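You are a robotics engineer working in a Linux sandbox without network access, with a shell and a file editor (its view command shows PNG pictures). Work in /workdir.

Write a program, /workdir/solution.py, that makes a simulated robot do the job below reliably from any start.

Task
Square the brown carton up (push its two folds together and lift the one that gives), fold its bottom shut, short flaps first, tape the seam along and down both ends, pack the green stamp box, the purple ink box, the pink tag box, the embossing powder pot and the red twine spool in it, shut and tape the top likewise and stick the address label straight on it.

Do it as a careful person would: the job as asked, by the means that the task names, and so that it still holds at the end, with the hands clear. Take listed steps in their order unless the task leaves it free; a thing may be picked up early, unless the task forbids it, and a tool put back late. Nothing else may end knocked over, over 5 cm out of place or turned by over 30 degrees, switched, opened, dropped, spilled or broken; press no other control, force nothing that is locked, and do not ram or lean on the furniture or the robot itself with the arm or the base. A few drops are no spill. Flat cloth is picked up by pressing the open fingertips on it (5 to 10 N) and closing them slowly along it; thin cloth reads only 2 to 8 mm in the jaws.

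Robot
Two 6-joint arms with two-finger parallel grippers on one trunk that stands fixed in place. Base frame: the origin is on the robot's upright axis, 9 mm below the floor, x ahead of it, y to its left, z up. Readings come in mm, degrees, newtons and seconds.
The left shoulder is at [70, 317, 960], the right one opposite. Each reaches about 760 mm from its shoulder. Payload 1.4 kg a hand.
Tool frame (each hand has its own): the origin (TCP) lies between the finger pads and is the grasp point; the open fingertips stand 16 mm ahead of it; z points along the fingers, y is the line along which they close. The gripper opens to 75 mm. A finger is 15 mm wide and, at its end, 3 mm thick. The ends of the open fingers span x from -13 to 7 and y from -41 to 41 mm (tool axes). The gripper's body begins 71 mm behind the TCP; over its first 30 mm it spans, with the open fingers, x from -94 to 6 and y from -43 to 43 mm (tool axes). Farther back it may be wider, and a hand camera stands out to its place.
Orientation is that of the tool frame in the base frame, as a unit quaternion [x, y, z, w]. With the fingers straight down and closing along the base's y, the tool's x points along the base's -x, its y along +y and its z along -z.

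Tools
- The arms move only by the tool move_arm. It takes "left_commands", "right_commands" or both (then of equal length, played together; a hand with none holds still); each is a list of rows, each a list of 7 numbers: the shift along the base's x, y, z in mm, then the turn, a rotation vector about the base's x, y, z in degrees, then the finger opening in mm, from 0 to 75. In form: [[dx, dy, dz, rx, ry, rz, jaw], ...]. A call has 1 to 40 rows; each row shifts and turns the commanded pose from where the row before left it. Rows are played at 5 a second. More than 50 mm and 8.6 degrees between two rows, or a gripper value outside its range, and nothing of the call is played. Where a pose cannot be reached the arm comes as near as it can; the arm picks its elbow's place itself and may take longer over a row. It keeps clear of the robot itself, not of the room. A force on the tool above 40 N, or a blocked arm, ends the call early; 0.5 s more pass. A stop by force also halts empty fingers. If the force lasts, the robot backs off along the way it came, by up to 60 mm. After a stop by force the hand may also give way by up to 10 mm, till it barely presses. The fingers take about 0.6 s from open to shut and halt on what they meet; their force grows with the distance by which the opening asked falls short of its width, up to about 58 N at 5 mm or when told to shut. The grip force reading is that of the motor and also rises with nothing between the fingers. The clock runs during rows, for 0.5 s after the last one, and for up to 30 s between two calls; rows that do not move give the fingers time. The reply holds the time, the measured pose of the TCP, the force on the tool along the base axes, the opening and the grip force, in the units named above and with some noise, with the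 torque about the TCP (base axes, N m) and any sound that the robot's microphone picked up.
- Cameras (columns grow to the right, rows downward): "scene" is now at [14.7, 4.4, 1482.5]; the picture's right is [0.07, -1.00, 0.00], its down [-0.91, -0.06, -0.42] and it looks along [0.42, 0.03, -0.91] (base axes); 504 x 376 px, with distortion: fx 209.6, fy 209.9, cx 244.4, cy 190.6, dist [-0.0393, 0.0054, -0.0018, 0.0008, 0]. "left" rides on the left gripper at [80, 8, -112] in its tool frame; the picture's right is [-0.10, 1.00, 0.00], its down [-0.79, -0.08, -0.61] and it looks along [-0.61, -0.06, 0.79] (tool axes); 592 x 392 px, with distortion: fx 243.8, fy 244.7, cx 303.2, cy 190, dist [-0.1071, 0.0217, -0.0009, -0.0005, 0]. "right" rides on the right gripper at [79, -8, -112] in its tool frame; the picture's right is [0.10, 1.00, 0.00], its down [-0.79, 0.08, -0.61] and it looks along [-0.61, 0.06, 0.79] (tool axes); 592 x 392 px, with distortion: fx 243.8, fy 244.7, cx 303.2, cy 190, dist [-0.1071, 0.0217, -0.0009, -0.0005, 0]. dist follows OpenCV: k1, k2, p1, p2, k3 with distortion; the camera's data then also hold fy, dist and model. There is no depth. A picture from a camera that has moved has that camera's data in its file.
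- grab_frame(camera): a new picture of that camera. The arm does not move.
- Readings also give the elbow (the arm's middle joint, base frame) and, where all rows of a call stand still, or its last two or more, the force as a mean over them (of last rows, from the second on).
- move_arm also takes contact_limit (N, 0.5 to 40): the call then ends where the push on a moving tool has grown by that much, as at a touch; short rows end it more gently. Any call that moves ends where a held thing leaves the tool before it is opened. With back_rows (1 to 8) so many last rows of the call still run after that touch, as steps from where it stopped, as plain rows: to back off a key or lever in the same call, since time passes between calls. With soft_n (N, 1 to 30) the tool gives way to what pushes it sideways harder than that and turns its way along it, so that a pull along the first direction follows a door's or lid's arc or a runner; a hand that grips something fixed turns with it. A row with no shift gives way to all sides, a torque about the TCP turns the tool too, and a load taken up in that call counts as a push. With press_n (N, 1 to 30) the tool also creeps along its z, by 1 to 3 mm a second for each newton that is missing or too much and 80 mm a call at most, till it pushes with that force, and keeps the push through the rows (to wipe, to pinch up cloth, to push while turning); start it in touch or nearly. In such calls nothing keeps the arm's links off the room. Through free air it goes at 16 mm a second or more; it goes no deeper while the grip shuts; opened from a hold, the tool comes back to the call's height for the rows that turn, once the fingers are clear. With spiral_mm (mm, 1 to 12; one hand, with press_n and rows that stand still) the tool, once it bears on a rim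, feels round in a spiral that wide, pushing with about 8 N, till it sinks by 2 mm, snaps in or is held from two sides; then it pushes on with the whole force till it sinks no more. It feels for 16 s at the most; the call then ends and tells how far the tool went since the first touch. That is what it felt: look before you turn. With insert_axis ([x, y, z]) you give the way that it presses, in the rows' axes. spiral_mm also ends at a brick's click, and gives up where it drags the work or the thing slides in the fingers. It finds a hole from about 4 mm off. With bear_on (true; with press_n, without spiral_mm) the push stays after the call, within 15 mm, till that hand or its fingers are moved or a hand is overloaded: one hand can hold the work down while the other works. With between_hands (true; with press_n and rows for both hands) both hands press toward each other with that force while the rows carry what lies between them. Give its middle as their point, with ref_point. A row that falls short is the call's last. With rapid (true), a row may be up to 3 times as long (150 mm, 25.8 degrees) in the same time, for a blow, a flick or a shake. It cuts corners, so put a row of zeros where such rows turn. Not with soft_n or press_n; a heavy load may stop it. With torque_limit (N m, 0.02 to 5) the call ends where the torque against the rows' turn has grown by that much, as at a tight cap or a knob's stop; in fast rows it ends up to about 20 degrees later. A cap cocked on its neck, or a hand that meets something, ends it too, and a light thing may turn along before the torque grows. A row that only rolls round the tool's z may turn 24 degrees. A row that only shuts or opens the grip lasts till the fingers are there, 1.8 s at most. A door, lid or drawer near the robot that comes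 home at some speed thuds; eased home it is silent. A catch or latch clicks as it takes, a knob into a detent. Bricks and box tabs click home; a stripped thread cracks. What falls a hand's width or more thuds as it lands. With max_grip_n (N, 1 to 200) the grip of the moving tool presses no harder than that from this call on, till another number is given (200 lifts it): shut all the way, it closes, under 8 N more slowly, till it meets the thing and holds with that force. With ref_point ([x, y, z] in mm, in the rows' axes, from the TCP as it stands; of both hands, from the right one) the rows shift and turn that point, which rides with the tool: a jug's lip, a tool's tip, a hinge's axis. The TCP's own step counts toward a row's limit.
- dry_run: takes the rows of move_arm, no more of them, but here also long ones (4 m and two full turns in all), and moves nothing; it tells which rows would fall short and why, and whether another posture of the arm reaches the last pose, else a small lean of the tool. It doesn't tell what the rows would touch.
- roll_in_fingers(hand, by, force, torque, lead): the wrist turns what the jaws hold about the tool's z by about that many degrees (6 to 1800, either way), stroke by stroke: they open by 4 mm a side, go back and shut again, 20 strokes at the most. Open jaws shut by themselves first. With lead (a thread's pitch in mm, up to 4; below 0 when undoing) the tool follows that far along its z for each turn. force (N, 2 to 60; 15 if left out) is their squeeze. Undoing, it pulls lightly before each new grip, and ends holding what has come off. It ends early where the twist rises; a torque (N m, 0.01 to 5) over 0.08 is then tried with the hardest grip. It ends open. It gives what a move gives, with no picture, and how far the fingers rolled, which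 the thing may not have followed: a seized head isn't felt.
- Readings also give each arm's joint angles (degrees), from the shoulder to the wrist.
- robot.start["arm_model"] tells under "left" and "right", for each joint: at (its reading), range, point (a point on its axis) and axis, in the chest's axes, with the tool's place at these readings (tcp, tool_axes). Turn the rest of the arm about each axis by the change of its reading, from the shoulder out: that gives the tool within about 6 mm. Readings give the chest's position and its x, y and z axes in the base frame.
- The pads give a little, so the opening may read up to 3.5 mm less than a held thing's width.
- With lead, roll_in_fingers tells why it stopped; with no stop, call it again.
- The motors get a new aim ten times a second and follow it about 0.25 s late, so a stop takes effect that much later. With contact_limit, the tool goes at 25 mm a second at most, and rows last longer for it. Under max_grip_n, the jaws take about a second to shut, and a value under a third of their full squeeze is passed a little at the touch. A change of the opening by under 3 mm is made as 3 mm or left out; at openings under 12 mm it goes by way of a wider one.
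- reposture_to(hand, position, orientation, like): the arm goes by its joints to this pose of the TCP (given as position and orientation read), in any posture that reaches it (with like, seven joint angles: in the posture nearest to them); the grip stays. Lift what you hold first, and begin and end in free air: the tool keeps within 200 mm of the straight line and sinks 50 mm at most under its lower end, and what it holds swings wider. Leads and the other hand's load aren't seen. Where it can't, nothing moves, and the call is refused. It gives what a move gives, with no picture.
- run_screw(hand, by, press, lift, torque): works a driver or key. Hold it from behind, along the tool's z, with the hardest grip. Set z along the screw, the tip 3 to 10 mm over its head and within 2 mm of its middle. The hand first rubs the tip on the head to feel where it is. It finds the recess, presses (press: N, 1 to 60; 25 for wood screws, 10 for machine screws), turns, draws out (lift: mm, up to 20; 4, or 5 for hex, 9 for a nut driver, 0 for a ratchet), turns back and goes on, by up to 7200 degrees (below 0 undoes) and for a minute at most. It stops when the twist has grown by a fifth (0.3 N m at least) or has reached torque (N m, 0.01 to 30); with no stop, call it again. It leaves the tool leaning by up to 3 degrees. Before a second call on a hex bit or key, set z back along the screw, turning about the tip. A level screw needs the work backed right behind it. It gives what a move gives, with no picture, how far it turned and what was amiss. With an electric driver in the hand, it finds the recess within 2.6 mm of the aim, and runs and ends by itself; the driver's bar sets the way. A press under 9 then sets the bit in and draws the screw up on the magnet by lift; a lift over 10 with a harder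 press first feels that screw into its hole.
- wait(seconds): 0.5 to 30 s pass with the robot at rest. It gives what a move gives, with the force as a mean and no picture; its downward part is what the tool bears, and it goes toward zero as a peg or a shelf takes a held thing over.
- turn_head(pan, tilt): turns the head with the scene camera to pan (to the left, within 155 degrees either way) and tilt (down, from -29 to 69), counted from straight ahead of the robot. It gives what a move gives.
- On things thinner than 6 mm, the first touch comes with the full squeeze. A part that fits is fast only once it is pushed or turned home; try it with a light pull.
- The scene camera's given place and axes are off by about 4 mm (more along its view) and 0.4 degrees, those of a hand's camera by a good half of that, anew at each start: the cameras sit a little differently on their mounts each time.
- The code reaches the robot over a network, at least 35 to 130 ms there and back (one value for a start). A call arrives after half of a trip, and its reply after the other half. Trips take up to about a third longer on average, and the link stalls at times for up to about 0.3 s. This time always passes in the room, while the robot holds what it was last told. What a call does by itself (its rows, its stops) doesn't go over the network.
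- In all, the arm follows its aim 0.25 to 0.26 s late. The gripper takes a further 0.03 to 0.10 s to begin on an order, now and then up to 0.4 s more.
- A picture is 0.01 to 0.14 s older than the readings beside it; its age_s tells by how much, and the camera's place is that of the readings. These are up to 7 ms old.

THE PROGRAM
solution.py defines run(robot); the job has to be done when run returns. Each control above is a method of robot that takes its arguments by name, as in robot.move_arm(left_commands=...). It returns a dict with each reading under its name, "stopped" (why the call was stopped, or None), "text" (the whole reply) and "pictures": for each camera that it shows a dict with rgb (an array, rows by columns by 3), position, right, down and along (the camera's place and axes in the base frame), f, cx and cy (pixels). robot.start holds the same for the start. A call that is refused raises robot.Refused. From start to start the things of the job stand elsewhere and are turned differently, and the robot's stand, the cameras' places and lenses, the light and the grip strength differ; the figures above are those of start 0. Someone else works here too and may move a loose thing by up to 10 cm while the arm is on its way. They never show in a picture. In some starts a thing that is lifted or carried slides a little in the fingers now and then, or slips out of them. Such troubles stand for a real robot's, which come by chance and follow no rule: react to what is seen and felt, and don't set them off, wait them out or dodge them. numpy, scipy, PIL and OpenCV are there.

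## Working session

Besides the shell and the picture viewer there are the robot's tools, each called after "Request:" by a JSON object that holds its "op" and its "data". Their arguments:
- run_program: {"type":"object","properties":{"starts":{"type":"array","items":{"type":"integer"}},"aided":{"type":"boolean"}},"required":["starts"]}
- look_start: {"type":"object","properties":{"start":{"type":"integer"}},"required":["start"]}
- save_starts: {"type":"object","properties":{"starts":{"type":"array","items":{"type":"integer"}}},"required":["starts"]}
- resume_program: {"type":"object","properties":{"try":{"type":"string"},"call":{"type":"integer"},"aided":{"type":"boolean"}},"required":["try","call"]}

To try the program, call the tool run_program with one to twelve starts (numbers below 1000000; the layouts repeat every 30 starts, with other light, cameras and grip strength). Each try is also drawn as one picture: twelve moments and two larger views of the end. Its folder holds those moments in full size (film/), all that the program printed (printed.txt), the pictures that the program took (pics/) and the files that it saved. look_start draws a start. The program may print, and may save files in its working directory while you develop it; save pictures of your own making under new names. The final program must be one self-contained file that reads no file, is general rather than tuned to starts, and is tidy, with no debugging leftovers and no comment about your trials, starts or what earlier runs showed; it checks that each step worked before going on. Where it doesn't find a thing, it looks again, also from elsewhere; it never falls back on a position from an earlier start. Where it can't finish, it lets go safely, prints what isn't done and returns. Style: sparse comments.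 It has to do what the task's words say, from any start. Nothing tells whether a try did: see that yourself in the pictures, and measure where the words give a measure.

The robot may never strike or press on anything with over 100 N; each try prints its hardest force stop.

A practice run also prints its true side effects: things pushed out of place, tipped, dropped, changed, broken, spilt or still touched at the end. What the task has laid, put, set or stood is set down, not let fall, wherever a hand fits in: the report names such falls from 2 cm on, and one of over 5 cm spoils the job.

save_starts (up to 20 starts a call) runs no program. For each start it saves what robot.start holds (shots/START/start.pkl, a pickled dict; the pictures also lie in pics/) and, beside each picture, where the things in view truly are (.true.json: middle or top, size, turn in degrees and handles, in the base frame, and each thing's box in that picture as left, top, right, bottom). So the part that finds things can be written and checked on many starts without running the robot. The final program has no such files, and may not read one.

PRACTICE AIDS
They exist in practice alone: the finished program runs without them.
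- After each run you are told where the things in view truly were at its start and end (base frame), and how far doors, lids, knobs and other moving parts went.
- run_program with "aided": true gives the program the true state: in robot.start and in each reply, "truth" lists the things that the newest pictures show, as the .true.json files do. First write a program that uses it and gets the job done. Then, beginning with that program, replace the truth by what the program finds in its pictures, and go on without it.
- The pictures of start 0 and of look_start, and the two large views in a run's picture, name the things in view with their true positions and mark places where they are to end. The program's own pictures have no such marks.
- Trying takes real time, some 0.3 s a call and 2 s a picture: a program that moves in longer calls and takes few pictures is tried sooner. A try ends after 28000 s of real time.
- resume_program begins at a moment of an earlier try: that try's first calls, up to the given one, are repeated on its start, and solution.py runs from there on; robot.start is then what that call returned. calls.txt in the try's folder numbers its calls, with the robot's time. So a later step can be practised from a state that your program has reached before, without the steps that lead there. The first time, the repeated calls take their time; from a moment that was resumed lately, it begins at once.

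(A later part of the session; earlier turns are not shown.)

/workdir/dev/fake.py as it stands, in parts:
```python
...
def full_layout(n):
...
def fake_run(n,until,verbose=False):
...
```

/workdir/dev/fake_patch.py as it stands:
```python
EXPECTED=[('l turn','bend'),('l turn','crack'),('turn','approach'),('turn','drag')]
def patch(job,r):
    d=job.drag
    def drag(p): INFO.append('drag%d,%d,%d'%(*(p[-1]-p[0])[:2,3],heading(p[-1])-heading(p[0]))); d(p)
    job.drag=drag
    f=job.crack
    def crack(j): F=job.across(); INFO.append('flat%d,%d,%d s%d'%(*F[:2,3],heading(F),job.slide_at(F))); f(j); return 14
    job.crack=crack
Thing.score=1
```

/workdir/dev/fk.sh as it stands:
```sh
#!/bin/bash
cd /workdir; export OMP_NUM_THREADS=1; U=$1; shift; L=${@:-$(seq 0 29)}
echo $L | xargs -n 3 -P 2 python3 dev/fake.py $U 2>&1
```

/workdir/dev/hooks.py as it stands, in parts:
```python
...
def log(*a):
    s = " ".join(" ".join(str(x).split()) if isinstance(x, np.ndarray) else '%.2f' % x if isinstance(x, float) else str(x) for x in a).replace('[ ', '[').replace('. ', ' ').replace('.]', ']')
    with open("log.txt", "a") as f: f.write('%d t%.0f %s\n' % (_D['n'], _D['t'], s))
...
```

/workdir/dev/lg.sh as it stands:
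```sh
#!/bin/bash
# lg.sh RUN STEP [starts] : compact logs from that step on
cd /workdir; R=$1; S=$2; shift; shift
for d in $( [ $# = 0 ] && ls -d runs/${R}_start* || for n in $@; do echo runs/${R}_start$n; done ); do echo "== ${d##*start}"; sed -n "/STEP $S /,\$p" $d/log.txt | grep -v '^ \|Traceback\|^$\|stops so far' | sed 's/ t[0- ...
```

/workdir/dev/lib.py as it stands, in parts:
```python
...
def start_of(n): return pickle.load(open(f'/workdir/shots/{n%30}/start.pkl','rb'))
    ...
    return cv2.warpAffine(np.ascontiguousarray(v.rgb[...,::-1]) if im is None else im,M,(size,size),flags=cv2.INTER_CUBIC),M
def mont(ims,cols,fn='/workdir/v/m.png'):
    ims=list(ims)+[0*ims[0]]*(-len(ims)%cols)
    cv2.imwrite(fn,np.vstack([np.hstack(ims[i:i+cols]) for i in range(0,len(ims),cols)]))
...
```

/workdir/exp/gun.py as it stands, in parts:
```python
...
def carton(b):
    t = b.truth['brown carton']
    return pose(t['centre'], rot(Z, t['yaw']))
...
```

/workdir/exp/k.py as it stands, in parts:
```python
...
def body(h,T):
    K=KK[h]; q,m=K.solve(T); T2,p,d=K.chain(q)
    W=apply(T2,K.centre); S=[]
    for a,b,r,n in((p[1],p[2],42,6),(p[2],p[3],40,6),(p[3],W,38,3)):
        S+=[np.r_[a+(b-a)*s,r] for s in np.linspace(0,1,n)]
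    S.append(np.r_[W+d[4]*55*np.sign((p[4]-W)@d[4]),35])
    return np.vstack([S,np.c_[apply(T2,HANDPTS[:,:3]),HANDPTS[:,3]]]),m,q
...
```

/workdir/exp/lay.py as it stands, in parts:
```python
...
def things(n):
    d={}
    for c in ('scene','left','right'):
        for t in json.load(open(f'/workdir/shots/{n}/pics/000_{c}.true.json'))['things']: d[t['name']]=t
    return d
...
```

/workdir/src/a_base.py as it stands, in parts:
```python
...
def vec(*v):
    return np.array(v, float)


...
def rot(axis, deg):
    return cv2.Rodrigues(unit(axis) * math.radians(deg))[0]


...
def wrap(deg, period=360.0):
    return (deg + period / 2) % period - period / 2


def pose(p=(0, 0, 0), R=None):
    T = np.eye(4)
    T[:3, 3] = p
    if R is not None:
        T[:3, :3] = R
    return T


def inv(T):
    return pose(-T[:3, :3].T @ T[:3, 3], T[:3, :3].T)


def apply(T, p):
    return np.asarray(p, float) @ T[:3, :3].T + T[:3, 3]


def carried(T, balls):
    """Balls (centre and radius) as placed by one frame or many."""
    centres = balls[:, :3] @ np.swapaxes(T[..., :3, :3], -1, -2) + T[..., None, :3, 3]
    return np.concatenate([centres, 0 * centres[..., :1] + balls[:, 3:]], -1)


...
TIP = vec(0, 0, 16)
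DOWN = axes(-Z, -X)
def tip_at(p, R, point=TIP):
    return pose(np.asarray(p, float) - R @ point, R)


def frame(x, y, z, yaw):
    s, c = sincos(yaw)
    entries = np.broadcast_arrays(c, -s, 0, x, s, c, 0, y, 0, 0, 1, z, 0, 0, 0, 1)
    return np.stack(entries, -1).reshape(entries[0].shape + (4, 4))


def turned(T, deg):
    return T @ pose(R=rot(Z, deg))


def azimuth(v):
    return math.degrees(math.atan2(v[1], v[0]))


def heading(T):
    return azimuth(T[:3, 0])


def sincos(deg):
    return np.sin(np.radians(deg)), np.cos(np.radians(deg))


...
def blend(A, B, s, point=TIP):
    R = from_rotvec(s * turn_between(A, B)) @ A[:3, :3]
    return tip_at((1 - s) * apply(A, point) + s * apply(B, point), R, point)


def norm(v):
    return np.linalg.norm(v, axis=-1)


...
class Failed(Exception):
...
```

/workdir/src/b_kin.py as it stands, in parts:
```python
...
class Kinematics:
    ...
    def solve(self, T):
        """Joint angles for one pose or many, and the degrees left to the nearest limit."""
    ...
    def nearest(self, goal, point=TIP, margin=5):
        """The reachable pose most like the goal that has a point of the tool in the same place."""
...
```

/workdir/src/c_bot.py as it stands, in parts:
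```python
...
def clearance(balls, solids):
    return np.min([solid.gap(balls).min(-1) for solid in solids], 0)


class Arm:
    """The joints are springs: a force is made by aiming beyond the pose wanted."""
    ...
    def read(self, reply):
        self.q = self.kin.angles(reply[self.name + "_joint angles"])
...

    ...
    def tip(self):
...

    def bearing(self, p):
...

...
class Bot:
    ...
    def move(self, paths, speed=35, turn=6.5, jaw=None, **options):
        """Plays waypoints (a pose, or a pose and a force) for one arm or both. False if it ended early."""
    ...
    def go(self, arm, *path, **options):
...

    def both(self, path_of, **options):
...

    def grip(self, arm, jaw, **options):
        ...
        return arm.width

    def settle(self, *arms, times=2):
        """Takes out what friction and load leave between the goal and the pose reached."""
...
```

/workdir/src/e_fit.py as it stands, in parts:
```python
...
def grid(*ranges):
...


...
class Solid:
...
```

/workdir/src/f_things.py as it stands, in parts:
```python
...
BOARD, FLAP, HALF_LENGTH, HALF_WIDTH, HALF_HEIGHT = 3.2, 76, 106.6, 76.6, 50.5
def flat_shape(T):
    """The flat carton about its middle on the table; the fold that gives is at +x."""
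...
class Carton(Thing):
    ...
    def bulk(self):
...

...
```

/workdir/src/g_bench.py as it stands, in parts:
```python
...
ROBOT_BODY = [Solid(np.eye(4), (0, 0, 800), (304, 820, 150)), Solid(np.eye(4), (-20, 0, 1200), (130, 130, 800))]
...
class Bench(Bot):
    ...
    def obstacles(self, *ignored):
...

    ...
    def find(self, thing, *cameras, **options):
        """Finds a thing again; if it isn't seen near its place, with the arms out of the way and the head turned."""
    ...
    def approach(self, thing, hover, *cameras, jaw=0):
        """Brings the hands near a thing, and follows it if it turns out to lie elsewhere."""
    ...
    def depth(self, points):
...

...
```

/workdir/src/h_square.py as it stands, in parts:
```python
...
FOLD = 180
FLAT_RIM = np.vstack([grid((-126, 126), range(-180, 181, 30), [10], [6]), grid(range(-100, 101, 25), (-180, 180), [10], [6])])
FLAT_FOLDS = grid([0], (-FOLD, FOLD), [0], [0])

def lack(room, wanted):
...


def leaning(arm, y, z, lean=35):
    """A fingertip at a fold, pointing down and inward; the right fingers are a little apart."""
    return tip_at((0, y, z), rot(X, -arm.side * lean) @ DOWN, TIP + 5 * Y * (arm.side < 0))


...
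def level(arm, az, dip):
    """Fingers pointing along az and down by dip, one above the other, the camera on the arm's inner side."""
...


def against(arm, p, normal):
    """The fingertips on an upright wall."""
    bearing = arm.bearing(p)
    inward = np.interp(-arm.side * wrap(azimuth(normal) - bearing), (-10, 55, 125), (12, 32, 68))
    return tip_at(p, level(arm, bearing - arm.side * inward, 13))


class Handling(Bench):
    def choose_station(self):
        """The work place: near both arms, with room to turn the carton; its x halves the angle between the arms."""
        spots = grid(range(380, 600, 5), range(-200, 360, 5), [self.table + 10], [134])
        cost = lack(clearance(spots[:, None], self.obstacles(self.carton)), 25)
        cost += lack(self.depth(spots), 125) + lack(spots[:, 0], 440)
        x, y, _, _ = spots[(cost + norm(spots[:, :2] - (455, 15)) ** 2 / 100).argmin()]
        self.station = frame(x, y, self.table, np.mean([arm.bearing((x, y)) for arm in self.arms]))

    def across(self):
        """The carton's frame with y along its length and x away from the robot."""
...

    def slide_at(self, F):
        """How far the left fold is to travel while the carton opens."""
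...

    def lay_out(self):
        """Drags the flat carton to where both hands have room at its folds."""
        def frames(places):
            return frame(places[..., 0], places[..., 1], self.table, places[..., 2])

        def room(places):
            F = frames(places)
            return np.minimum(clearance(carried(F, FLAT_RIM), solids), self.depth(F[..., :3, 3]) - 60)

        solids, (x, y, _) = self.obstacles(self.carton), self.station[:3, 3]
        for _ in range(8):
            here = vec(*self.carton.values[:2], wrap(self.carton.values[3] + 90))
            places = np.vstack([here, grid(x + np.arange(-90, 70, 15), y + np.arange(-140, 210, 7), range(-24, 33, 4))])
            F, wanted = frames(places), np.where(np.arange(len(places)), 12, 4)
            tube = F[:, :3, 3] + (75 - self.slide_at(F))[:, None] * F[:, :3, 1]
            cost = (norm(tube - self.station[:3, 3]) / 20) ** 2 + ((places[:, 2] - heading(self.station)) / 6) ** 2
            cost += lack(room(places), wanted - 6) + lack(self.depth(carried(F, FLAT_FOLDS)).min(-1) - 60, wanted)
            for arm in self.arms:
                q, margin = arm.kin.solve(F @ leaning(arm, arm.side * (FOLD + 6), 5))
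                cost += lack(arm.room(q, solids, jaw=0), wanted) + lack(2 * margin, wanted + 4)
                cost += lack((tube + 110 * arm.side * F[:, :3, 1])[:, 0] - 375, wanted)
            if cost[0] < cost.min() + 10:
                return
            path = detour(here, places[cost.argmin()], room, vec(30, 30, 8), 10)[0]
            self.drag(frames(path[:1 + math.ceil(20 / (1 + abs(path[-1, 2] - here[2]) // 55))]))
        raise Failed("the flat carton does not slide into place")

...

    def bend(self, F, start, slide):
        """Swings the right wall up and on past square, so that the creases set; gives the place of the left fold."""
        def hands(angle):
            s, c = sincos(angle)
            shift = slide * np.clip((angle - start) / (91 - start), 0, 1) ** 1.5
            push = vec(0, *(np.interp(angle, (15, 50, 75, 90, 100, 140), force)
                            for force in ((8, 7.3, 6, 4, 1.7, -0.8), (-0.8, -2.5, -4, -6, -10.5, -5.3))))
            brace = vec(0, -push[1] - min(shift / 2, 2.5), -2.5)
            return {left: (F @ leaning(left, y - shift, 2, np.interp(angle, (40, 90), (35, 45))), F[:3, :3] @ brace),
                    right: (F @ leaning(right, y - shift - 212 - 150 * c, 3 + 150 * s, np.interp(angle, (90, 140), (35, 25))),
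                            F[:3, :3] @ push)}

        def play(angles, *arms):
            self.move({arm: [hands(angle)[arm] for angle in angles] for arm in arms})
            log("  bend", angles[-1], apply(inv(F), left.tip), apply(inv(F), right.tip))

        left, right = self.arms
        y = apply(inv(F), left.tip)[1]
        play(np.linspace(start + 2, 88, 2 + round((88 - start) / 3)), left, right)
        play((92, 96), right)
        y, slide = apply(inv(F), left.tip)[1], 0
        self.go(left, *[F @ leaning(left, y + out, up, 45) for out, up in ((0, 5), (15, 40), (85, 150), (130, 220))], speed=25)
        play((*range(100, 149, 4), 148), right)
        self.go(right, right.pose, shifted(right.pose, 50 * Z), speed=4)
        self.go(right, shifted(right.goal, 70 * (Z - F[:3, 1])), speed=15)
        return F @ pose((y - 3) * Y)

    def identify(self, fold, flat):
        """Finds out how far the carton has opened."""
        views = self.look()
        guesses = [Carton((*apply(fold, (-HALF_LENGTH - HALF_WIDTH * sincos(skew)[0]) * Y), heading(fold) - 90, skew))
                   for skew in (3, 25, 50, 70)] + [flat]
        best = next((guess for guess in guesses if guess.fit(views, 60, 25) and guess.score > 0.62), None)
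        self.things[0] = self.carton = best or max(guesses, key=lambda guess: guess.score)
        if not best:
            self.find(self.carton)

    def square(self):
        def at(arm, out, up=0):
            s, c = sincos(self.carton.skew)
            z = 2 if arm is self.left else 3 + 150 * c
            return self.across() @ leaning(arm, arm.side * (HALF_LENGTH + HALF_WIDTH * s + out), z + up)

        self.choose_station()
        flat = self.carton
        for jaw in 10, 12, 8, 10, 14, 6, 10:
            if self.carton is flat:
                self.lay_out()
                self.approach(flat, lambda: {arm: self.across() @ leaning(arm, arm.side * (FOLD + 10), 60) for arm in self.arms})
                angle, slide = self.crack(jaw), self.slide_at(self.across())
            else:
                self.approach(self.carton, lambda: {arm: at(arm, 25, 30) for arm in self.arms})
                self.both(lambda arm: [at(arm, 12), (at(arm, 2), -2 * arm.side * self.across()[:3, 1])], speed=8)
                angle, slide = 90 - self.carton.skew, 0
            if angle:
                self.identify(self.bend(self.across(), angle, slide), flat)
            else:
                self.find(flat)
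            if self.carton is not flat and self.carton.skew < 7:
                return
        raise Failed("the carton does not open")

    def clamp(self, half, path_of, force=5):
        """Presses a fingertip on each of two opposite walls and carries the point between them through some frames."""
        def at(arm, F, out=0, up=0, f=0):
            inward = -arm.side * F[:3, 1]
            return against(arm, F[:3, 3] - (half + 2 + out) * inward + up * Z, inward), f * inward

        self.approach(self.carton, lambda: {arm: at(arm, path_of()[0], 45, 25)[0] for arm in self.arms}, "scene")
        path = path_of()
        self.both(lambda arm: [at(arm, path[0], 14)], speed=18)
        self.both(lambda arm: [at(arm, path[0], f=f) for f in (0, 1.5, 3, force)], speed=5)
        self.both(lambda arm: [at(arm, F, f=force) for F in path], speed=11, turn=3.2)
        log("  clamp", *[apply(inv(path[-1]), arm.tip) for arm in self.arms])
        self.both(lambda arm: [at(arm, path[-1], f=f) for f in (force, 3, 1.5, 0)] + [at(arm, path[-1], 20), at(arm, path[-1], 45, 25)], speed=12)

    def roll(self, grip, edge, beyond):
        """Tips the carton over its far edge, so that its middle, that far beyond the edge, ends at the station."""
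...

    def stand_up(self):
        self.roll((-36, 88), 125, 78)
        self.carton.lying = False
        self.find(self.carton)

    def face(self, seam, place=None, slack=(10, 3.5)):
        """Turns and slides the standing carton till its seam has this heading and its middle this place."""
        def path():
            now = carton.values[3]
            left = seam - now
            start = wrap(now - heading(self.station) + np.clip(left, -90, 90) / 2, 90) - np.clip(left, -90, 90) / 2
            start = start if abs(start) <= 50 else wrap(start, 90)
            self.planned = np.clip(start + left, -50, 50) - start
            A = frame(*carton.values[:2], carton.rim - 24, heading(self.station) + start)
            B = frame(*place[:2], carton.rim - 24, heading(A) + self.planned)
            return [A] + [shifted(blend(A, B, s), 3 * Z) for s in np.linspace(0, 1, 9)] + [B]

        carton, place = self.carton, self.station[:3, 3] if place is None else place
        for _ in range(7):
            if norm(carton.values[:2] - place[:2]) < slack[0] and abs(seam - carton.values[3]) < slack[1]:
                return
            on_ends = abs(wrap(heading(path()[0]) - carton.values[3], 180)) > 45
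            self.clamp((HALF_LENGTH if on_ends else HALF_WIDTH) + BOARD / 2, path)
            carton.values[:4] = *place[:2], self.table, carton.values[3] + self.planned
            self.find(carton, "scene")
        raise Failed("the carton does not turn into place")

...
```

```bash
cd /workdir && export OMP_NUM_THREADS=1; W=110 dev/lg.sh 051 0 2 | sed -n 4,7p; cat > dev/plan.py <<'E'
"""plan.py layouts.. : top views of layouts with the planned flat place"""
import sys; A=sys.argv[1:]; sys.argv=['x']; __name__='x'
exec(open('/workdir/dev/fake.py').read())
def draw(n):
    flat=[]; job=fake_run(n,1); L=full_layout(n); im=np.full((300,520,3),255,np.uint8)
    px=lambda p: np.int32(np.stack([300-p[...,1]*.42,320-p[...,0]*.42],-1))
    def solid(s,c): cv2.polylines(im,[cv2.convexHull(px(s.corners))],True,c,1,cv2.LINE_AA)
    for s in job.obstacles(job.carton)+[job.top]: solid(s,(0,0,0))
    for s in flat_shape(frame(*L['flat']))[1::2]: solid(s,(190,190,190))
    for s in flat_shape(turned(job.flatF,-90))[1::2]: solid(s,(0,0,255))
    solid(job.carton.bulk[-1],(255,0,0)); cv2.circle(im,tuple(px(job.station[:3,3])),56,(0,150,0),1); cv2.putText(im,str(n),(5,20),0,.7,(0,0,0),2)
    return im
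ims=[draw(int(n)) for n in A]; ims+=[ims[0]*0]*(-len(ims)%3)
cv2.imwrite('/workdir/v/m.png',np.vstack([np.hstack(ims[i:i+3]) for i in range(0,len(ims),3)]))
E
sed -i 's/def crack(j): F=job.across();/def crack(j): F=job.flatF=job.across();/' dev/fake_patch.py; FROM=9 python3 dev/plan.py 2 19 23 22 7 25 >/dev/null
```

```text
59 ok 0.65 [438.3 -55.1 740.6 -95.2] [406.0, 24.0, 822.0] -95 
59 fit tape gun ok 0.62 [330.4 -278.7 769.7 -18] 
59 fit address label ok 0.69 [420.6 -502.6 817.3 1.9] [([430.0, -503.0, 819.0], -88.0)]
59 fit tray ok 0.70 [502.8 286.5 740.8 -73.9] 
```

View /workdir/v/m.png

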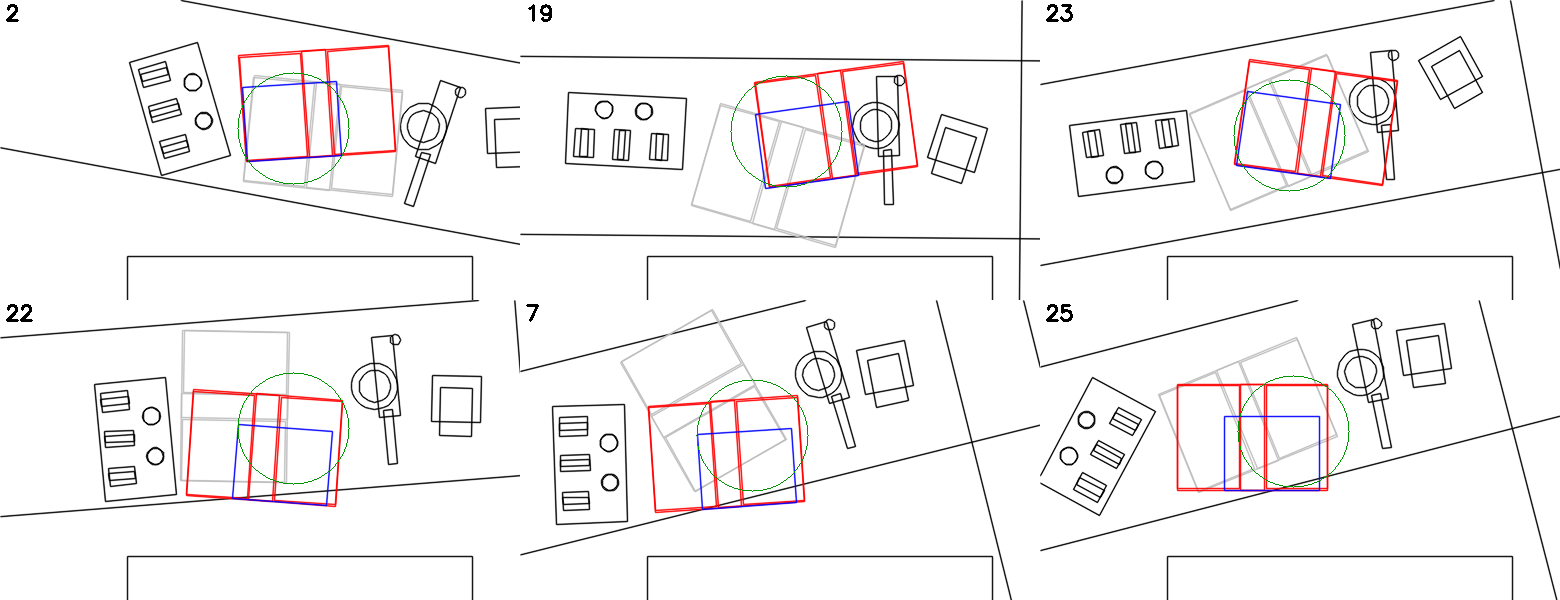

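```bash
cd /workdir && sed -n '/^class Solid/,/^class Outline/p' src/e_fit.py | head -50; sed -n '/def nearest/,$p' src/b_kin.py; grep -n "^HAND\|^FINGER\|^[A-Z_]* = " src/b_kin.py | cut -c1-200
```

```text
class Solid:
    def __init__(self, T, centre, size, colour="brown", form=CUBE):
        self.pose, self.half, self.colour, self.form = T @ pose(centre), vec(*size) / 2, colour, form
        self.corners = apply(self.pose, form * self.half)

    def entry(self, eye, points):
        """How far along each line from the eye to a point the solid begins; infinite if it is missed."""
        back = inv(self.pose)
        half = self.half * (1 if self.form is CUBE else vec(0.85, 0.85, 1))
        origin, way = apply(back, eye), (points - eye) @ back[:3, :3].T + 1e-9
        near, far = ((-np.sign(way) * half - origin) / way).max(-1), ((np.sign(way) * half - origin) / way).min(-1)
        return np.where((near < far) & (far > 0), near, np.inf)

    def gap(self, balls):
        local = abs(apply(inv(self.pose), balls[..., :3]))
        if self.form is DRUM:
            local[..., 0], local[..., 1] = norm(local[..., :2]), 0
        outside = local - self.half
        return norm(np.maximum(outside, 0)) + np.minimum(outside.max(-1), 0) - balls[..., 3]


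class Outline:
    def nearest(self, goal, point=TIP, margin=5):
        """The reachable pose most like the goal that has a point of the tool in the same place."""
        q, left = self.solve(goal)
        if left >= margin - 0.01:
            return goal
        low, high = self.low + margin, self.high - margin
        low[2] = 34
        place = apply(goal, point)

        def miss(q):
            T = self.fk(q)
            return np.r_[apply(T, point) - place, 4 * (T - goal)[:3, :3].ravel()]

        return self.fk(least_squares(miss, np.clip(q, low + 0.1, high - 0.1), bounds=(low, high), ftol=1e-5).x)

    def balls(self, q, jaw, held=None):
        """Balls (centre and radius) that cover the arm, the hand and what it holds."""
        T, p, dirs, root = self.chain(q)
        arm = [p[..., 1, :] + s * (p[..., 2, :] - p[..., 1, :]) for s in np.linspace(0, 1, 6)]
        arm += [root + s * (p[..., 3, :] - root) for s in np.linspace(0, 1, 8)]
        arm += [p[..., 4, :] + d * dirs[..., 4, :] for d in (45, 74)]
        finger = FINGER_BALLS + (0, jaw / 2, 0, 0)
        hand = np.vstack([HAND_BALLS, finger, finger * (1, -1, 1, 1)] + ([] if held is None else [held]))
        arm = np.stack(arm, -2)
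        return np.concatenate([np.concatenate([arm, 0 * arm[..., :1] + ARM_RADII[:, None]], -1), carried(T, hand)], -2)


3:HAND_BALLS = np.array([[-44, 0, -166, 33], [-44, 0, -128, 33], [10, 4, -122, 9], [32, 6, -122, 9], [54, 8, -122, 9],
5:FINGER_BALLS = np.array([[0, -1, 11, 5], [-4, -3, -2, 10], [-2, 0, -24, 13], [-24, 0, -26, 13],
7:ARM_RADII = np.array([36] * 5 + [44, 44] + [30] * 6 + [38, 32, 32], float)
```

```bash
cd /workdir && export OMP_NUM_THREADS=1; cat > /tmp/a.py <<'E'
exec(open('/workdir/dev/lib.py').read())
a=Arm(start_of(7),'left')
def ag(p,n,extra):
    b=a.bearing(p); inward=np.interp(-wrap(n-b),(-10,55,125),(12,32,68))+extra
    return tip_at(p,level(a,b-inward,13))
for z in (800,825,905):
  for extra in (0,15):
    out=[]
    for y in (50,150,200,250,300,350,400):
        for x in range(200,520,5):
            q,m=a.kin.solve(a.kin.nearest(ag(vec(x,y,z),-90,extra)))
            if a.room(q,ROBOT_BODY,jaw=0)>12 and a.kin.solve(ag(vec(x,y,z),-90,extra))[1]>2: break
        out.append((y,x))
    print(z,extra,out)
E
python3 /tmp/a.py
```

```text
800 0 [(50, 340), (150, 320), (200, 325), (250, 335), (300, 340), (350, 340), (400, 340)]
800 15 [(50, 265), (150, 290), (200, 300), (250, 310), (300, 320), (350, 325), (400, 215)]
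825 0 [(50, 305), (150, 320), (200, 325), (250, 335), (300, 340), (350, 340), (400, 340)]
825 15 [(50, 265), (150, 290), (200, 300), (250, 310), (300, 320), (350, 325), (400, 215)]
905 0 [(50, 200), (150, 200), (200, 200), (250, 215), (300, 230), (350, 200), (400, 200)]
905 15 [(50, 200), (150, 200), (200, 200), (250, 200), (300, 200), (350, 290), (400, 405)]
```

```bash
cd /workdir && export OMP_NUM_THREADS=1; python3 - <<'E'
p='src/h_square.py'; s=open(p).read()
def rep(a,b,n=1):
    global s
    assert s.count(a)>=1,a
    s=s.replace(a,b)
rep('''FLAT_RIM = np.vstack([grid((-126, 126), range(-180, 181, 30), [10], [6]), grid(range(-100, 101, 25), (-180, 180), [10], [6])])
''','''FLAT_AREA = np.vstack([grid((-126, 126), range(-180, 181, 30), [0], [0]), grid(range(-100, 101, 25), (-180, 180), [0], [0]),
                       grid([0], (-54, 54), [0], [126])])
''')
rep("def leaning(arm, y, z, lean=35):","def leaning(arm, y, z, lean=25):")
rep("TIP + 5 * Y * (arm.side < 0))","TIP + 6 * Y * (arm.side < 0))")
a=s.index("def against("); b=s.index("class Handling")
s=s[:a]+'''def against(arm, F, half, up=0, force=0):
    """The fingertips on an upright wall, half a span to the arm's side of a frame."""
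    inward = -arm.side * F[:3, 1]
    p = F[:3, 3] - half * inward + up * Z
    bearing = arm.bearing(p)
    swing = np.interp(-arm.side * wrap(azimuth(inward) - bearing), (-10, 55, 125), (12, 38, 74))
    return tip_at(p, level(arm, bearing - arm.side * swing, 13)), force * inward


'''+s[b:]
rep('''    def choose_station(self):''','''    def table_room(self, balls):
        """Millimetres between these balls and the other things, as seen from above."""
        posts = [Solid(s.pose, 0 * Z, 2 * s.half + 999 * Z, form=s.form) for s in self.obstacles(self.carton) if s not in self.fixed]
        return clearance(balls, posts + self.fixed)

    def choose_station(self):''')
rep("[self.table + 10], [134])\n        cost = lack(clearance(spots[:, None], self.obstacles(self.carton)), 25)","[self.table], [134])\n        cost = lack(self.table_room(spots[:, None]), 25)")
rep("np.minimum(clearance(carried(F, FLAT_RIM), solids), self.depth(F[..., :3, 3]) - 60)","np.minimum(self.table_room(carried(F, FLAT_AREA)), self.depth(F[..., :3, 3]) - 55)")
rep("range(-24, 33, 4))])","range(-28, 37, 4))])")
rep('''heading(self.station)) / 6) ** 2
            cost += lack(room(places), wanted - 6)''','''heading(self.station)) / 7) ** 2
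            cost += lack(room(places), wanted)''')
rep('''                q, margin = arm.kin.solve(F @ leaning(arm, arm.side * (FOLD + 6), 5))
                cost += lack(arm.room(q, solids, jaw=0), wanted) + lack(2 * margin, wanted + 4)
                cost += lack((tube + 110 * arm.side * F[:, :3, 1])[:, 0] - 375, wanted)''','''                q, margin = arm.kin.solve(F @ leaning(arm, arm.side * (FOLD + 6), 5))
                cost += lack(arm.room(q, solids, jaw=6 - 6 * arm.side), wanted) + lack(2 * margin, wanted + 4)
                cost += lack((tube + 110 * arm.side * F[:, :3, 1])[:, 0] - 365, wanted)''')
rep("room, vec(30, 30, 8), 10)[0]","room, vec(30, 30, 8), 16)[0]")
a=s.index("    def crack("); b=s.index("    def bend(")
s=s[:a]+'''    def fold_at(self, arm):
        """Where this arm's fingertip meets its fold, along the carton and above the table."""
        s, c = sincos(self.carton.skew)
        return arm.side * (105 + 77 * s), 1.5 if arm is self.left else 1.2 + 150 * c

    def crack(self, jaw):
        """Holds the right fold up and squeezes ever harder; gives the angle to which the carton opens."""
        def at(arm, out, up, squeeze=0, down=0):
            y, z = self.fold_at(arm)
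            F = self.across()
            return F @ leaning(arm, y + arm.side * out, z + up + error.get(arm, 0)), -squeeze * arm.side * F[:3, 1] - down * Z

        (left, right), error, heights = self.arms, {}, []
        self.approach(self.carton, lambda: {arm: at(arm, 12, 55)[0] for arm in self.arms})
        right.jaw, angle = jaw, 90 - self.carton.skew
        weight = {left: 2.5, right: 2.5 * (angle < 3)}
        self.both(lambda arm: [at(arm, 8, 10)] * 2, speed=15)
        self.settle(left, right, times=1)
        self.both(lambda arm: [at(arm, 8, 0, 0, weight[arm])] * 2, speed=5)
        error = {arm: arm.tip[2] - apply(arm.goal, TIP)[2] for arm in self.arms if weight[arm]}
        self.both(lambda arm: [at(arm, 0, 0, squeeze, weight[arm]) for squeeze in (1, 3, 5, 7)], speed=4)
        span = norm(np.subtract(*map(self.fold_at, self.arms)))
        for squeeze in range(7, 29, 3):
            log("  crack", squeeze, right.tip[2] - self.table, norm(left.tip - right.tip) - span)
            if norm(left.tip - right.tip) < span - (14 if heights else 1) and right.tip[2] < self.table + 65:
                break
            if angle > 25 or heights and heights[-1] > heights[0] + 9:
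                return math.degrees(math.asin(min((right.tip[2] - self.table) / 150, 0.98)))
            self.move({left: [at(left, 0, 0, squeeze, 2.5 - squeeze / 16)], right: [at(right, 0, 22, squeeze, squeeze / 16 - 0.5)]}, 5)
            heights.append(right.tip[2])
        self.both(lambda arm: [(arm.goal, arm.force / 4), at(arm, 2, 2), at(arm, 8, 2), at(arm, 8, 40)], speed=8)
        return 0

'''+s[b:]
rep("np.interp(angle, (40, 90), (35, 45)))","np.interp(angle, (60, 88), (25, 32)))")
rep("np.interp(angle, (90, 140), (35, 25))),","np.interp(angle, (25, 50, 90, 140), (25, 35, 35, 25))),")
rep('''            self.move({arm: [hands(angle)[arm] for angle in angles] for arm in arms})
            log(''','''            done = self.move({arm: [hands(angle)[arm] for angle in angles] for arm in arms})
            log(''')
rep('''apply(inv(F), right.tip))

        left, right = self.arms
        y = apply(inv(F), left.tip)[1]
        play(np.linspace(start + 2, 88, 2 + round((88 - start) / 3)), left, right)
        play((92, 96), right)
        y, slide = apply(inv(F), left.tip)[1], 0
        self.go(left, *[F @ leaning(left, y + out, up, 45) for out, up in ((0, 5), (15, 40), (85, 150), (130, 220))], speed=25)
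        play((*range(100, 149, 4), 148), right)
''','''apply(inv(F), right.tip))
            return done

        left, right = self.arms
        y = apply(inv(F), left.tip)[1]
        risen = play(np.linspace(start + 2, 90, 2 + round((90 - start) / 3)), left, right) and right.tip[2] > self.table + 140
        y, slide = apply(inv(F), left.tip)[1], 0
        self.go(left, *[F @ leaning(left, y + out, up, 32) for out, up in ((0, 5), (15, 40), (85, 150), (130, 220))], speed=25)
        if risen:
            play((*range(92, 149, 4), 148), right)
''')
rep("guess.score > 0.62), None)","guess.score > 0.6), None)")
rep('''        if not best:
            self.find(self.carton)
''','''        if self.carton is not flat and self.carton.skew > 86:
            flat.values = self.carton.values[:4]
            self.things[0] = self.carton = flat
        if not best:
            self.find(self.carton)
''')
a=s.index("    def square("); b=s.index("    def stand_up(")
s=s[:a]+'''    def square(self):
        self.choose_station()
        flat = self.carton
        flat.skew = 88
        for jaw in 13, 10, 15, 12, 8, 17, 13, 11:
            if self.carton is flat:
                self.lay_out()
            angle = self.crack(jaw)
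            if angle:
                self.identify(self.bend(self.across(), angle, self.slide_at(self.across()) * (angle < 40)), flat)
            else:
                self.find(self.carton)
            if self.carton.skew < 8:
                return
        raise Failed("the carton does not open")

    def clamp(self, half, path_of, force=5):
        """Presses a fingertip on each of two opposite walls and carries the point between them through some frames."""
        half += BOARD
        self.approach(self.carton, lambda: {arm: against(arm, path_of()[0], half + 45, 25)[0] for arm in self.arms}, "scene")
        path = path_of()
        self.both(lambda arm: [against(arm, path[0], half + 14)], speed=18)
        self.both(lambda arm: [against(arm, path[0], half, 0, f) for f in (0, 1.5, 3, force)], speed=5)
        self.both(lambda arm: [against(arm, F, half, 0, force) for F in path], speed=11, turn=3.2)
        log("  clamp", *[apply(inv(path[-1]), arm.tip) for arm in self.arms])
        self.both(lambda arm: [against(arm, path[-1], half, 0, f) for f in (force, 3, 1.5, 0)]
                  + [against(arm, path[-1], half + 20), against(arm, path[-1], half + 45, 25)], speed=12)

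    def roll(self, grip, edge, beyond):
        """Tips the carton over its far edge; its middle ends that far beyond the edge, as near the station as may be."""
        def path():
            for ahead in range(0, 120, 15):
                self.planned = self.station @ pose(ahead * X)
                A, B = self.across() @ pose(edge * X), self.planned @ pose(-beyond * X)
                frames = [blend(A, B, min(a / pulled, 1), 0 * X) @ pose(rot(Y, a) @ lever) for a in range(0, 91, 5)]
                hands = {arm: np.array([against(arm, F, HALF_LENGTH)[0] for F in frames[3:]]) for arm in self.arms}
                if min(arm.room(arm.kin.solve(poses)[0], ROBOT_BODY, jaw=0).min() for arm, poses in hands.items()) > 12:
                    break
            return frames

        lever = vec(grip[0] - edge, 0, grip[1])
        pulled = azimuth((lever[2], -lever[0])) - 12
        self.clamp(HALF_LENGTH, path)
        self.carton.values[:5] = *self.planned[:3, 3], heading(self.station) + 90, 0

'''+s[b:]
rep("self.clamp((HALF_LENGTH if on_ends else HALF_WIDTH) + BOARD / 2, path)","self.clamp(HALF_LENGTH if on_ends else HALF_WIDTH, path)")
open(p,'w').write(s)
E
cat >> dev/fake_patch.py <<'E'
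_roll=Handling.roll
def roll(s,*a): _roll(s,*a); INFO.append('ahead%d'%norm((s.planned-s.station)[:2,3]))
Handling.roll=roll
E
time FROM=1 dev/fk.sh 3 | sort -n | cut -c1-230
```

```text
0 t158 c62 p68 [440. 130.  12.] drag-59,5,-24 flat425,207,-4 s130 ahead0
1 t156 c62 p68 [450.  50.   5.] drag-103,-13,-18 flat420,120,0 s130 ahead0
2 t157 c62 p68 [455.  15.   1.] drag77,28,9 flat515,-27,3 s28 ahead0
3 t157 c62 p68 [455.  15.   1.] drag-34,30,1 flat440,1,-7 s59 ahead0
4 t156 c62 p68 [455.  15.   1.] drag66,17,0 flat470,36,7 s93 ahead0
5 t157 c62 p68 [455.  15.   1.] drag-56,-1,-11 flat410,29,-7 s82 ahead0
6 t158 c62 p68 [455.  75.   7.] drag-92,-3,-7 flat425,145,-4 s130 ahead0 | 1 l tray 0 crack125
7 t178 c70 p80 [440. 160.  15.] drag-44,-19,-39 drag-69,-30,-35 drag-13,-5,-37 flat395,223,7 s130 ahead15 | 3 r turn -4 fold_short_flaps279
8 t162 c63 p68 [455.  15.   1.] drag58,30,-53 flat515,-27,0 s33 ahead0
9 t157 c62 p68 [455.   0.   0.] drag36,13,1 flat500,-35,0 s40 ahead0
10 t158 c62 p68 [445.  60.   6.] drag-85,23,-13 flat400,137,-7 s130 ahead0
11 t158 c62 p68 [455.  15.   1.] drag-50,26,-29 flat410,8,-15 s55 ahead0
12 t156 c62 p68 [455.  70.   6.] drag-62,10,-9 flat425,140,0 s130 ahead0
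13 t157 c62 p68 [480.  25.   2.] drag-69,9,-12 flat465,102,0 s130 ahead0
14 t157 c62 p68 [455.  25.   2.] drag68,16,-20 flat515,81,3 s126 ahead0 | 1 l tray 0 crack125 | 1 r turn -1 play153
15 t159 c62 p68 [455.  15.   1.] drag-82,19,-2 flat395,8,-7 s59 ahead0 | 1 r gun -3 crack125
16 t156 c62 p68 [440. -40.  -4.] drag-5,18,26 flat455,-124,12 s0 ahead0 | 3 l turn -2 fold_flaps328
17 t157 c62 p68 [455.  75.   7.] drag125,31,23 flat455,138,12 s130 ahead0 | 1 r turn -1 play153
18 t157 c62 p68 [460. -85.  -8.] drag100,-8,-3 flat460,-127,-7 s33 ahead0 | 3 l turn -8 fold_flaps328
19 t159 c62 p68 [450.  80.   7.] drag60,22,4 flat405,122,-12 s106 ahead0 | 1 l tray -4 crack125 | 1 r gun -5 crack127
20 t158 c62 p68 [445.  65.   6.] drag-42,-11,-34 flat400,128,-4 s130 ahead0
21 t156 c62 p68 [485. -45.  -4.] drag106,16,7 flat500,-94,0 s26 ahead0 | 3 l turn -7 fold_flaps328
22 t176 c70 p80 [455.  15.   1.] drag-87,-87,-41 drag9,8,-27 drag9,8,-27 flat440,85,-7 s130 ahead0
23 t158 c62 p68 [440. 120.  11.] drag-66,16,-27 flat380,162,-4 s112 ahead0 | 1 l tray -8 crack125
24 t156 c62 p68 [480.  15.   1.] drag-72,0,0 flat465,85,7 s130 ahead0 | 1 r gun 0 crack125 | 3 l turn 0 fold_flaps328
25 t157 c62 p68 [450. 110.  10.] drag-67,-39,-18 flat420,180,3 s130 ahead0
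26 t156 c62 p68 [455.  20.   2.] drag22,75,13 flat440,125,12 s130 ahead0
27 t156 c62 p68 [485. -80.  -7.] drag65,41,6 flat485,-108,-4 s47 ahead0 | 1 r gun -2 crack125 | 3 l turn -13 fold_flaps328
28 t158 c62 p68 [445. -30.  -3.] drag-81,23,-15 flat400,-58,-15 s35 ahead0 | 3 l turn 0 fold_flaps328
29 t158 c62 p68 [445. 105.  10.] drag-12,-6,-42 flat415,168,-12 s130 ahead0
real	2m55.885s
user	5m30.712s
sys	0m6.483s
```

```bash
cd /workdir && export OMP_NUM_THREADS=1; python3 - <<'E'
p='src/h_square.py'; s=open(p).read()
s=s.replace("F @ leaning(arm, arm.side * (FOLD + 6), 5))\n                cost += lack(","F @ leaning(arm, arm.side * (FOLD + 9), 5))\n                cost += 2 * lack(").replace("FLAT_FOLDS)).min(-1) - 60","FLAT_FOLDS)).min(-1) - 40")
open(p,'w').write(s)
E
cat > /tmp/a.py <<'E'
import sys; sys.argv=['x']; __name__='x'
exec(open('/workdir/dev/fake.py').read())
a=Arm(start_of(7),'left')
for n in range(30):
    L=full_layout(n); out=[]
    for k,h in (('green stamp box',10),('purple ink box',6),('pink tag box',5),('embossing powder pot',18),('red twine spool',20)):
        v=L[k]; r=norm(v[:2]-a.kin.base[:2]); ang=abs(wrap(v[3]-a.bearing(v),180))
        yaws=(0,180) if 'box' in k else range(0,360,10)
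        ok=[ph for ph in range(-60,21,5) if max(a.kin.solve(frame(*v)@tip_at((0,0,h),rot(Z,y)@rot(Y,ph)@DOWN))[1] for y in yaws)>3]
        if not ok or max(ok)<10: out.append('%s r%d a%d phi%s'%(k[:3],r,ang,max(ok) if ok else None))
    if out: print(n,'tray r%d'%norm(L['tray'][:2]-a.kin.base[:2]),' | '.join(out))
E
python3 /tmp/a.py; sed -n '/def solve/,/def nearest/p' src/b_kin.py | grep -n "margin\|return" | cut -c1-170
```

```text
1 tray r449 gre r543 a86 phiNone
3 tray r536 gre r608 a27 phi-30 | pur r572 a20 phi-20 | pin r548 a11 phi-15
6 tray r407 pur r445 a9 phi5 | pin r468 a20 phi0
8 tray r464 gre r506 a8 phi-5 | pur r501 a1 phi-5 | pin r511 a11 phi-10
10 tray r485 pin r580 a63 phi-40
13 tray r501 gre r536 a44 phi-15 | pur r479 a36 phi0
15 tray r480 gre r463 a15 phi5 | pur r447 a5 phi5 | pin r449 a6 phi5
16 tray r468 gre r568 a77 phiNone
18 tray r393 pin r471 a35 phi5
23 tray r389 pin r461 a30 phi5
25 tray r451 pin r463 a35 phi5
27 tray r454 pur r477 a43 phi5 | pin r542 a50 phi-15
28 tray r438 gre r523 a41 phi-10 | pur r470 a33 phi5
19:        return q, np.minimum(np.minimum(q - self.low, self.high - q).min(-1), (a + b - span) / 1.5)
21:    def nearest(self, goal, point=TIP, margin=5):
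```

```bash
cd /workdir && export OMP_NUM_THREADS=1
sed -n '/^def refine/,/^class Thing/p' src/e_fit.py | grep -n "^def \|\"\"\"" ; sed -n '/^class View/,/^def /p' src/d_calib.py | cut -c1-170 | head -48; grep -n "amber\|\"brown\"" src/e_fit.py | cut -c1-200; grep -rh "left the tool" runs/04[345]*/*.txt | head -2 | cut -c1-300
```

```text
1:def refine(views, shape, guess, spread, slack=6):
2:    """The parameters near the guess with which the shape's edges lie on the pictures' edges."""
23:def agreement(views, solids):
24:    """The share of the solids' silhouette that the pictures confirm, as a geometric mean over their colours."""
class View:
    """A picture, with the camera's place and the part of it that the robot hides."""

    def __init__(self, bot, name, picture):
        self.rgb, self.dist = picture["rgb"], np.array(picture["dist"], float)
        self.K = np.array([[picture["f"], 0, picture["cx"]], [0, picture["fy"], picture["cy"]], [0, 0, 1]])
        self.told = camera_pose(picture)
        self.bot, self.arm = bot, getattr(bot, name, None)
        if self.arm:
            self.q = self.arm.told.solve(self.told @ inv(self.arm.camera))[0]
            self.seat = inv(self.arm.told.fk(self.q)) @ self.told
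            self.sense, self.effort = self.arm.sense, self.arm.effort(self.q, self.arm.force)
        self.place()
        self.balls = np.vstack([arm.balls(bare=True) for arm in bot.arms])

    def place(self, scatter=0):
        arm = self.arm
        if arm:
            self.true_q = self.q + arm.misreading(self.q, self.effort, self.sense) + scatter
            self.pose = arm.kin.fk(self.true_q) @ self.seat @ arm.mount
        else:
            self.pose = self.told @ self.bot.mount
        self.eye = self.pose[:3, 3]

    def project(self, points):
        """Pixels; points behind the camera or far to its side land outside the picture."""
        c = (points - self.eye) @ self.pose[:3, :3]
        depth = np.maximum(c[..., 2], norm(c[..., :2]) / 2.2)
        x, y = c[..., 0] / depth, c[..., 1] / depth
        k1, k2, p1, p2, k3 = self.dist
        r2 = x * x + y * y
        k = 1 + r2 * (k1 + r2 * (k2 + r2 * k3)) + 2 * (p1 * y + p2 * x)
        return np.stack([x * k + p2 * r2, y * k + p1 * r2], -1) * self.K.diagonal()[:2] + self.K[:2, 2]

    def straighten(self, pixels):
        pixels = np.array(pixels, float).reshape(-1, 1, 2)
        return cv2.undistortPointsIter(pixels, self.K, self.dist, None, None, (3, 30, 1e-8))[:, 0]

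    def rays(self, pixels):
        xy = self.straighten(pixels)
        rays = np.c_[xy, np.ones(len(xy))] @ self.pose[:3, :3].T
        return rays / norm(rays)[:, None]

    def on_level(self, pixels, z):
        rays = self.rays(pixels)
        return self.eye + rays * (z - self.eye[2]) / np.minimum(rays[:, 2:], -1e-3)

    @cached_property
3:HUES = {"brown": (33, 20, 0.19), "amber": (37, 16, 0.72), "red": (2, 15, 0.6),
49:    def __init__(self, T, centre, size, colour="brown", form=CUBE):
   EXTRA {'stopped in row 3 (left hand)': 'the held thing left the tool; the commanded pose is now the measured one'}
406 t598 l [496 379 827] err [-0.5 0.5 -170.7] [-0 0.4 0.2] F [-2 -2 -1] push [-50.4 17.4 65.5] w 22.0 stopped in row 3 (left hand): the held thing left the tool; the commanded pose is now the measured one
```

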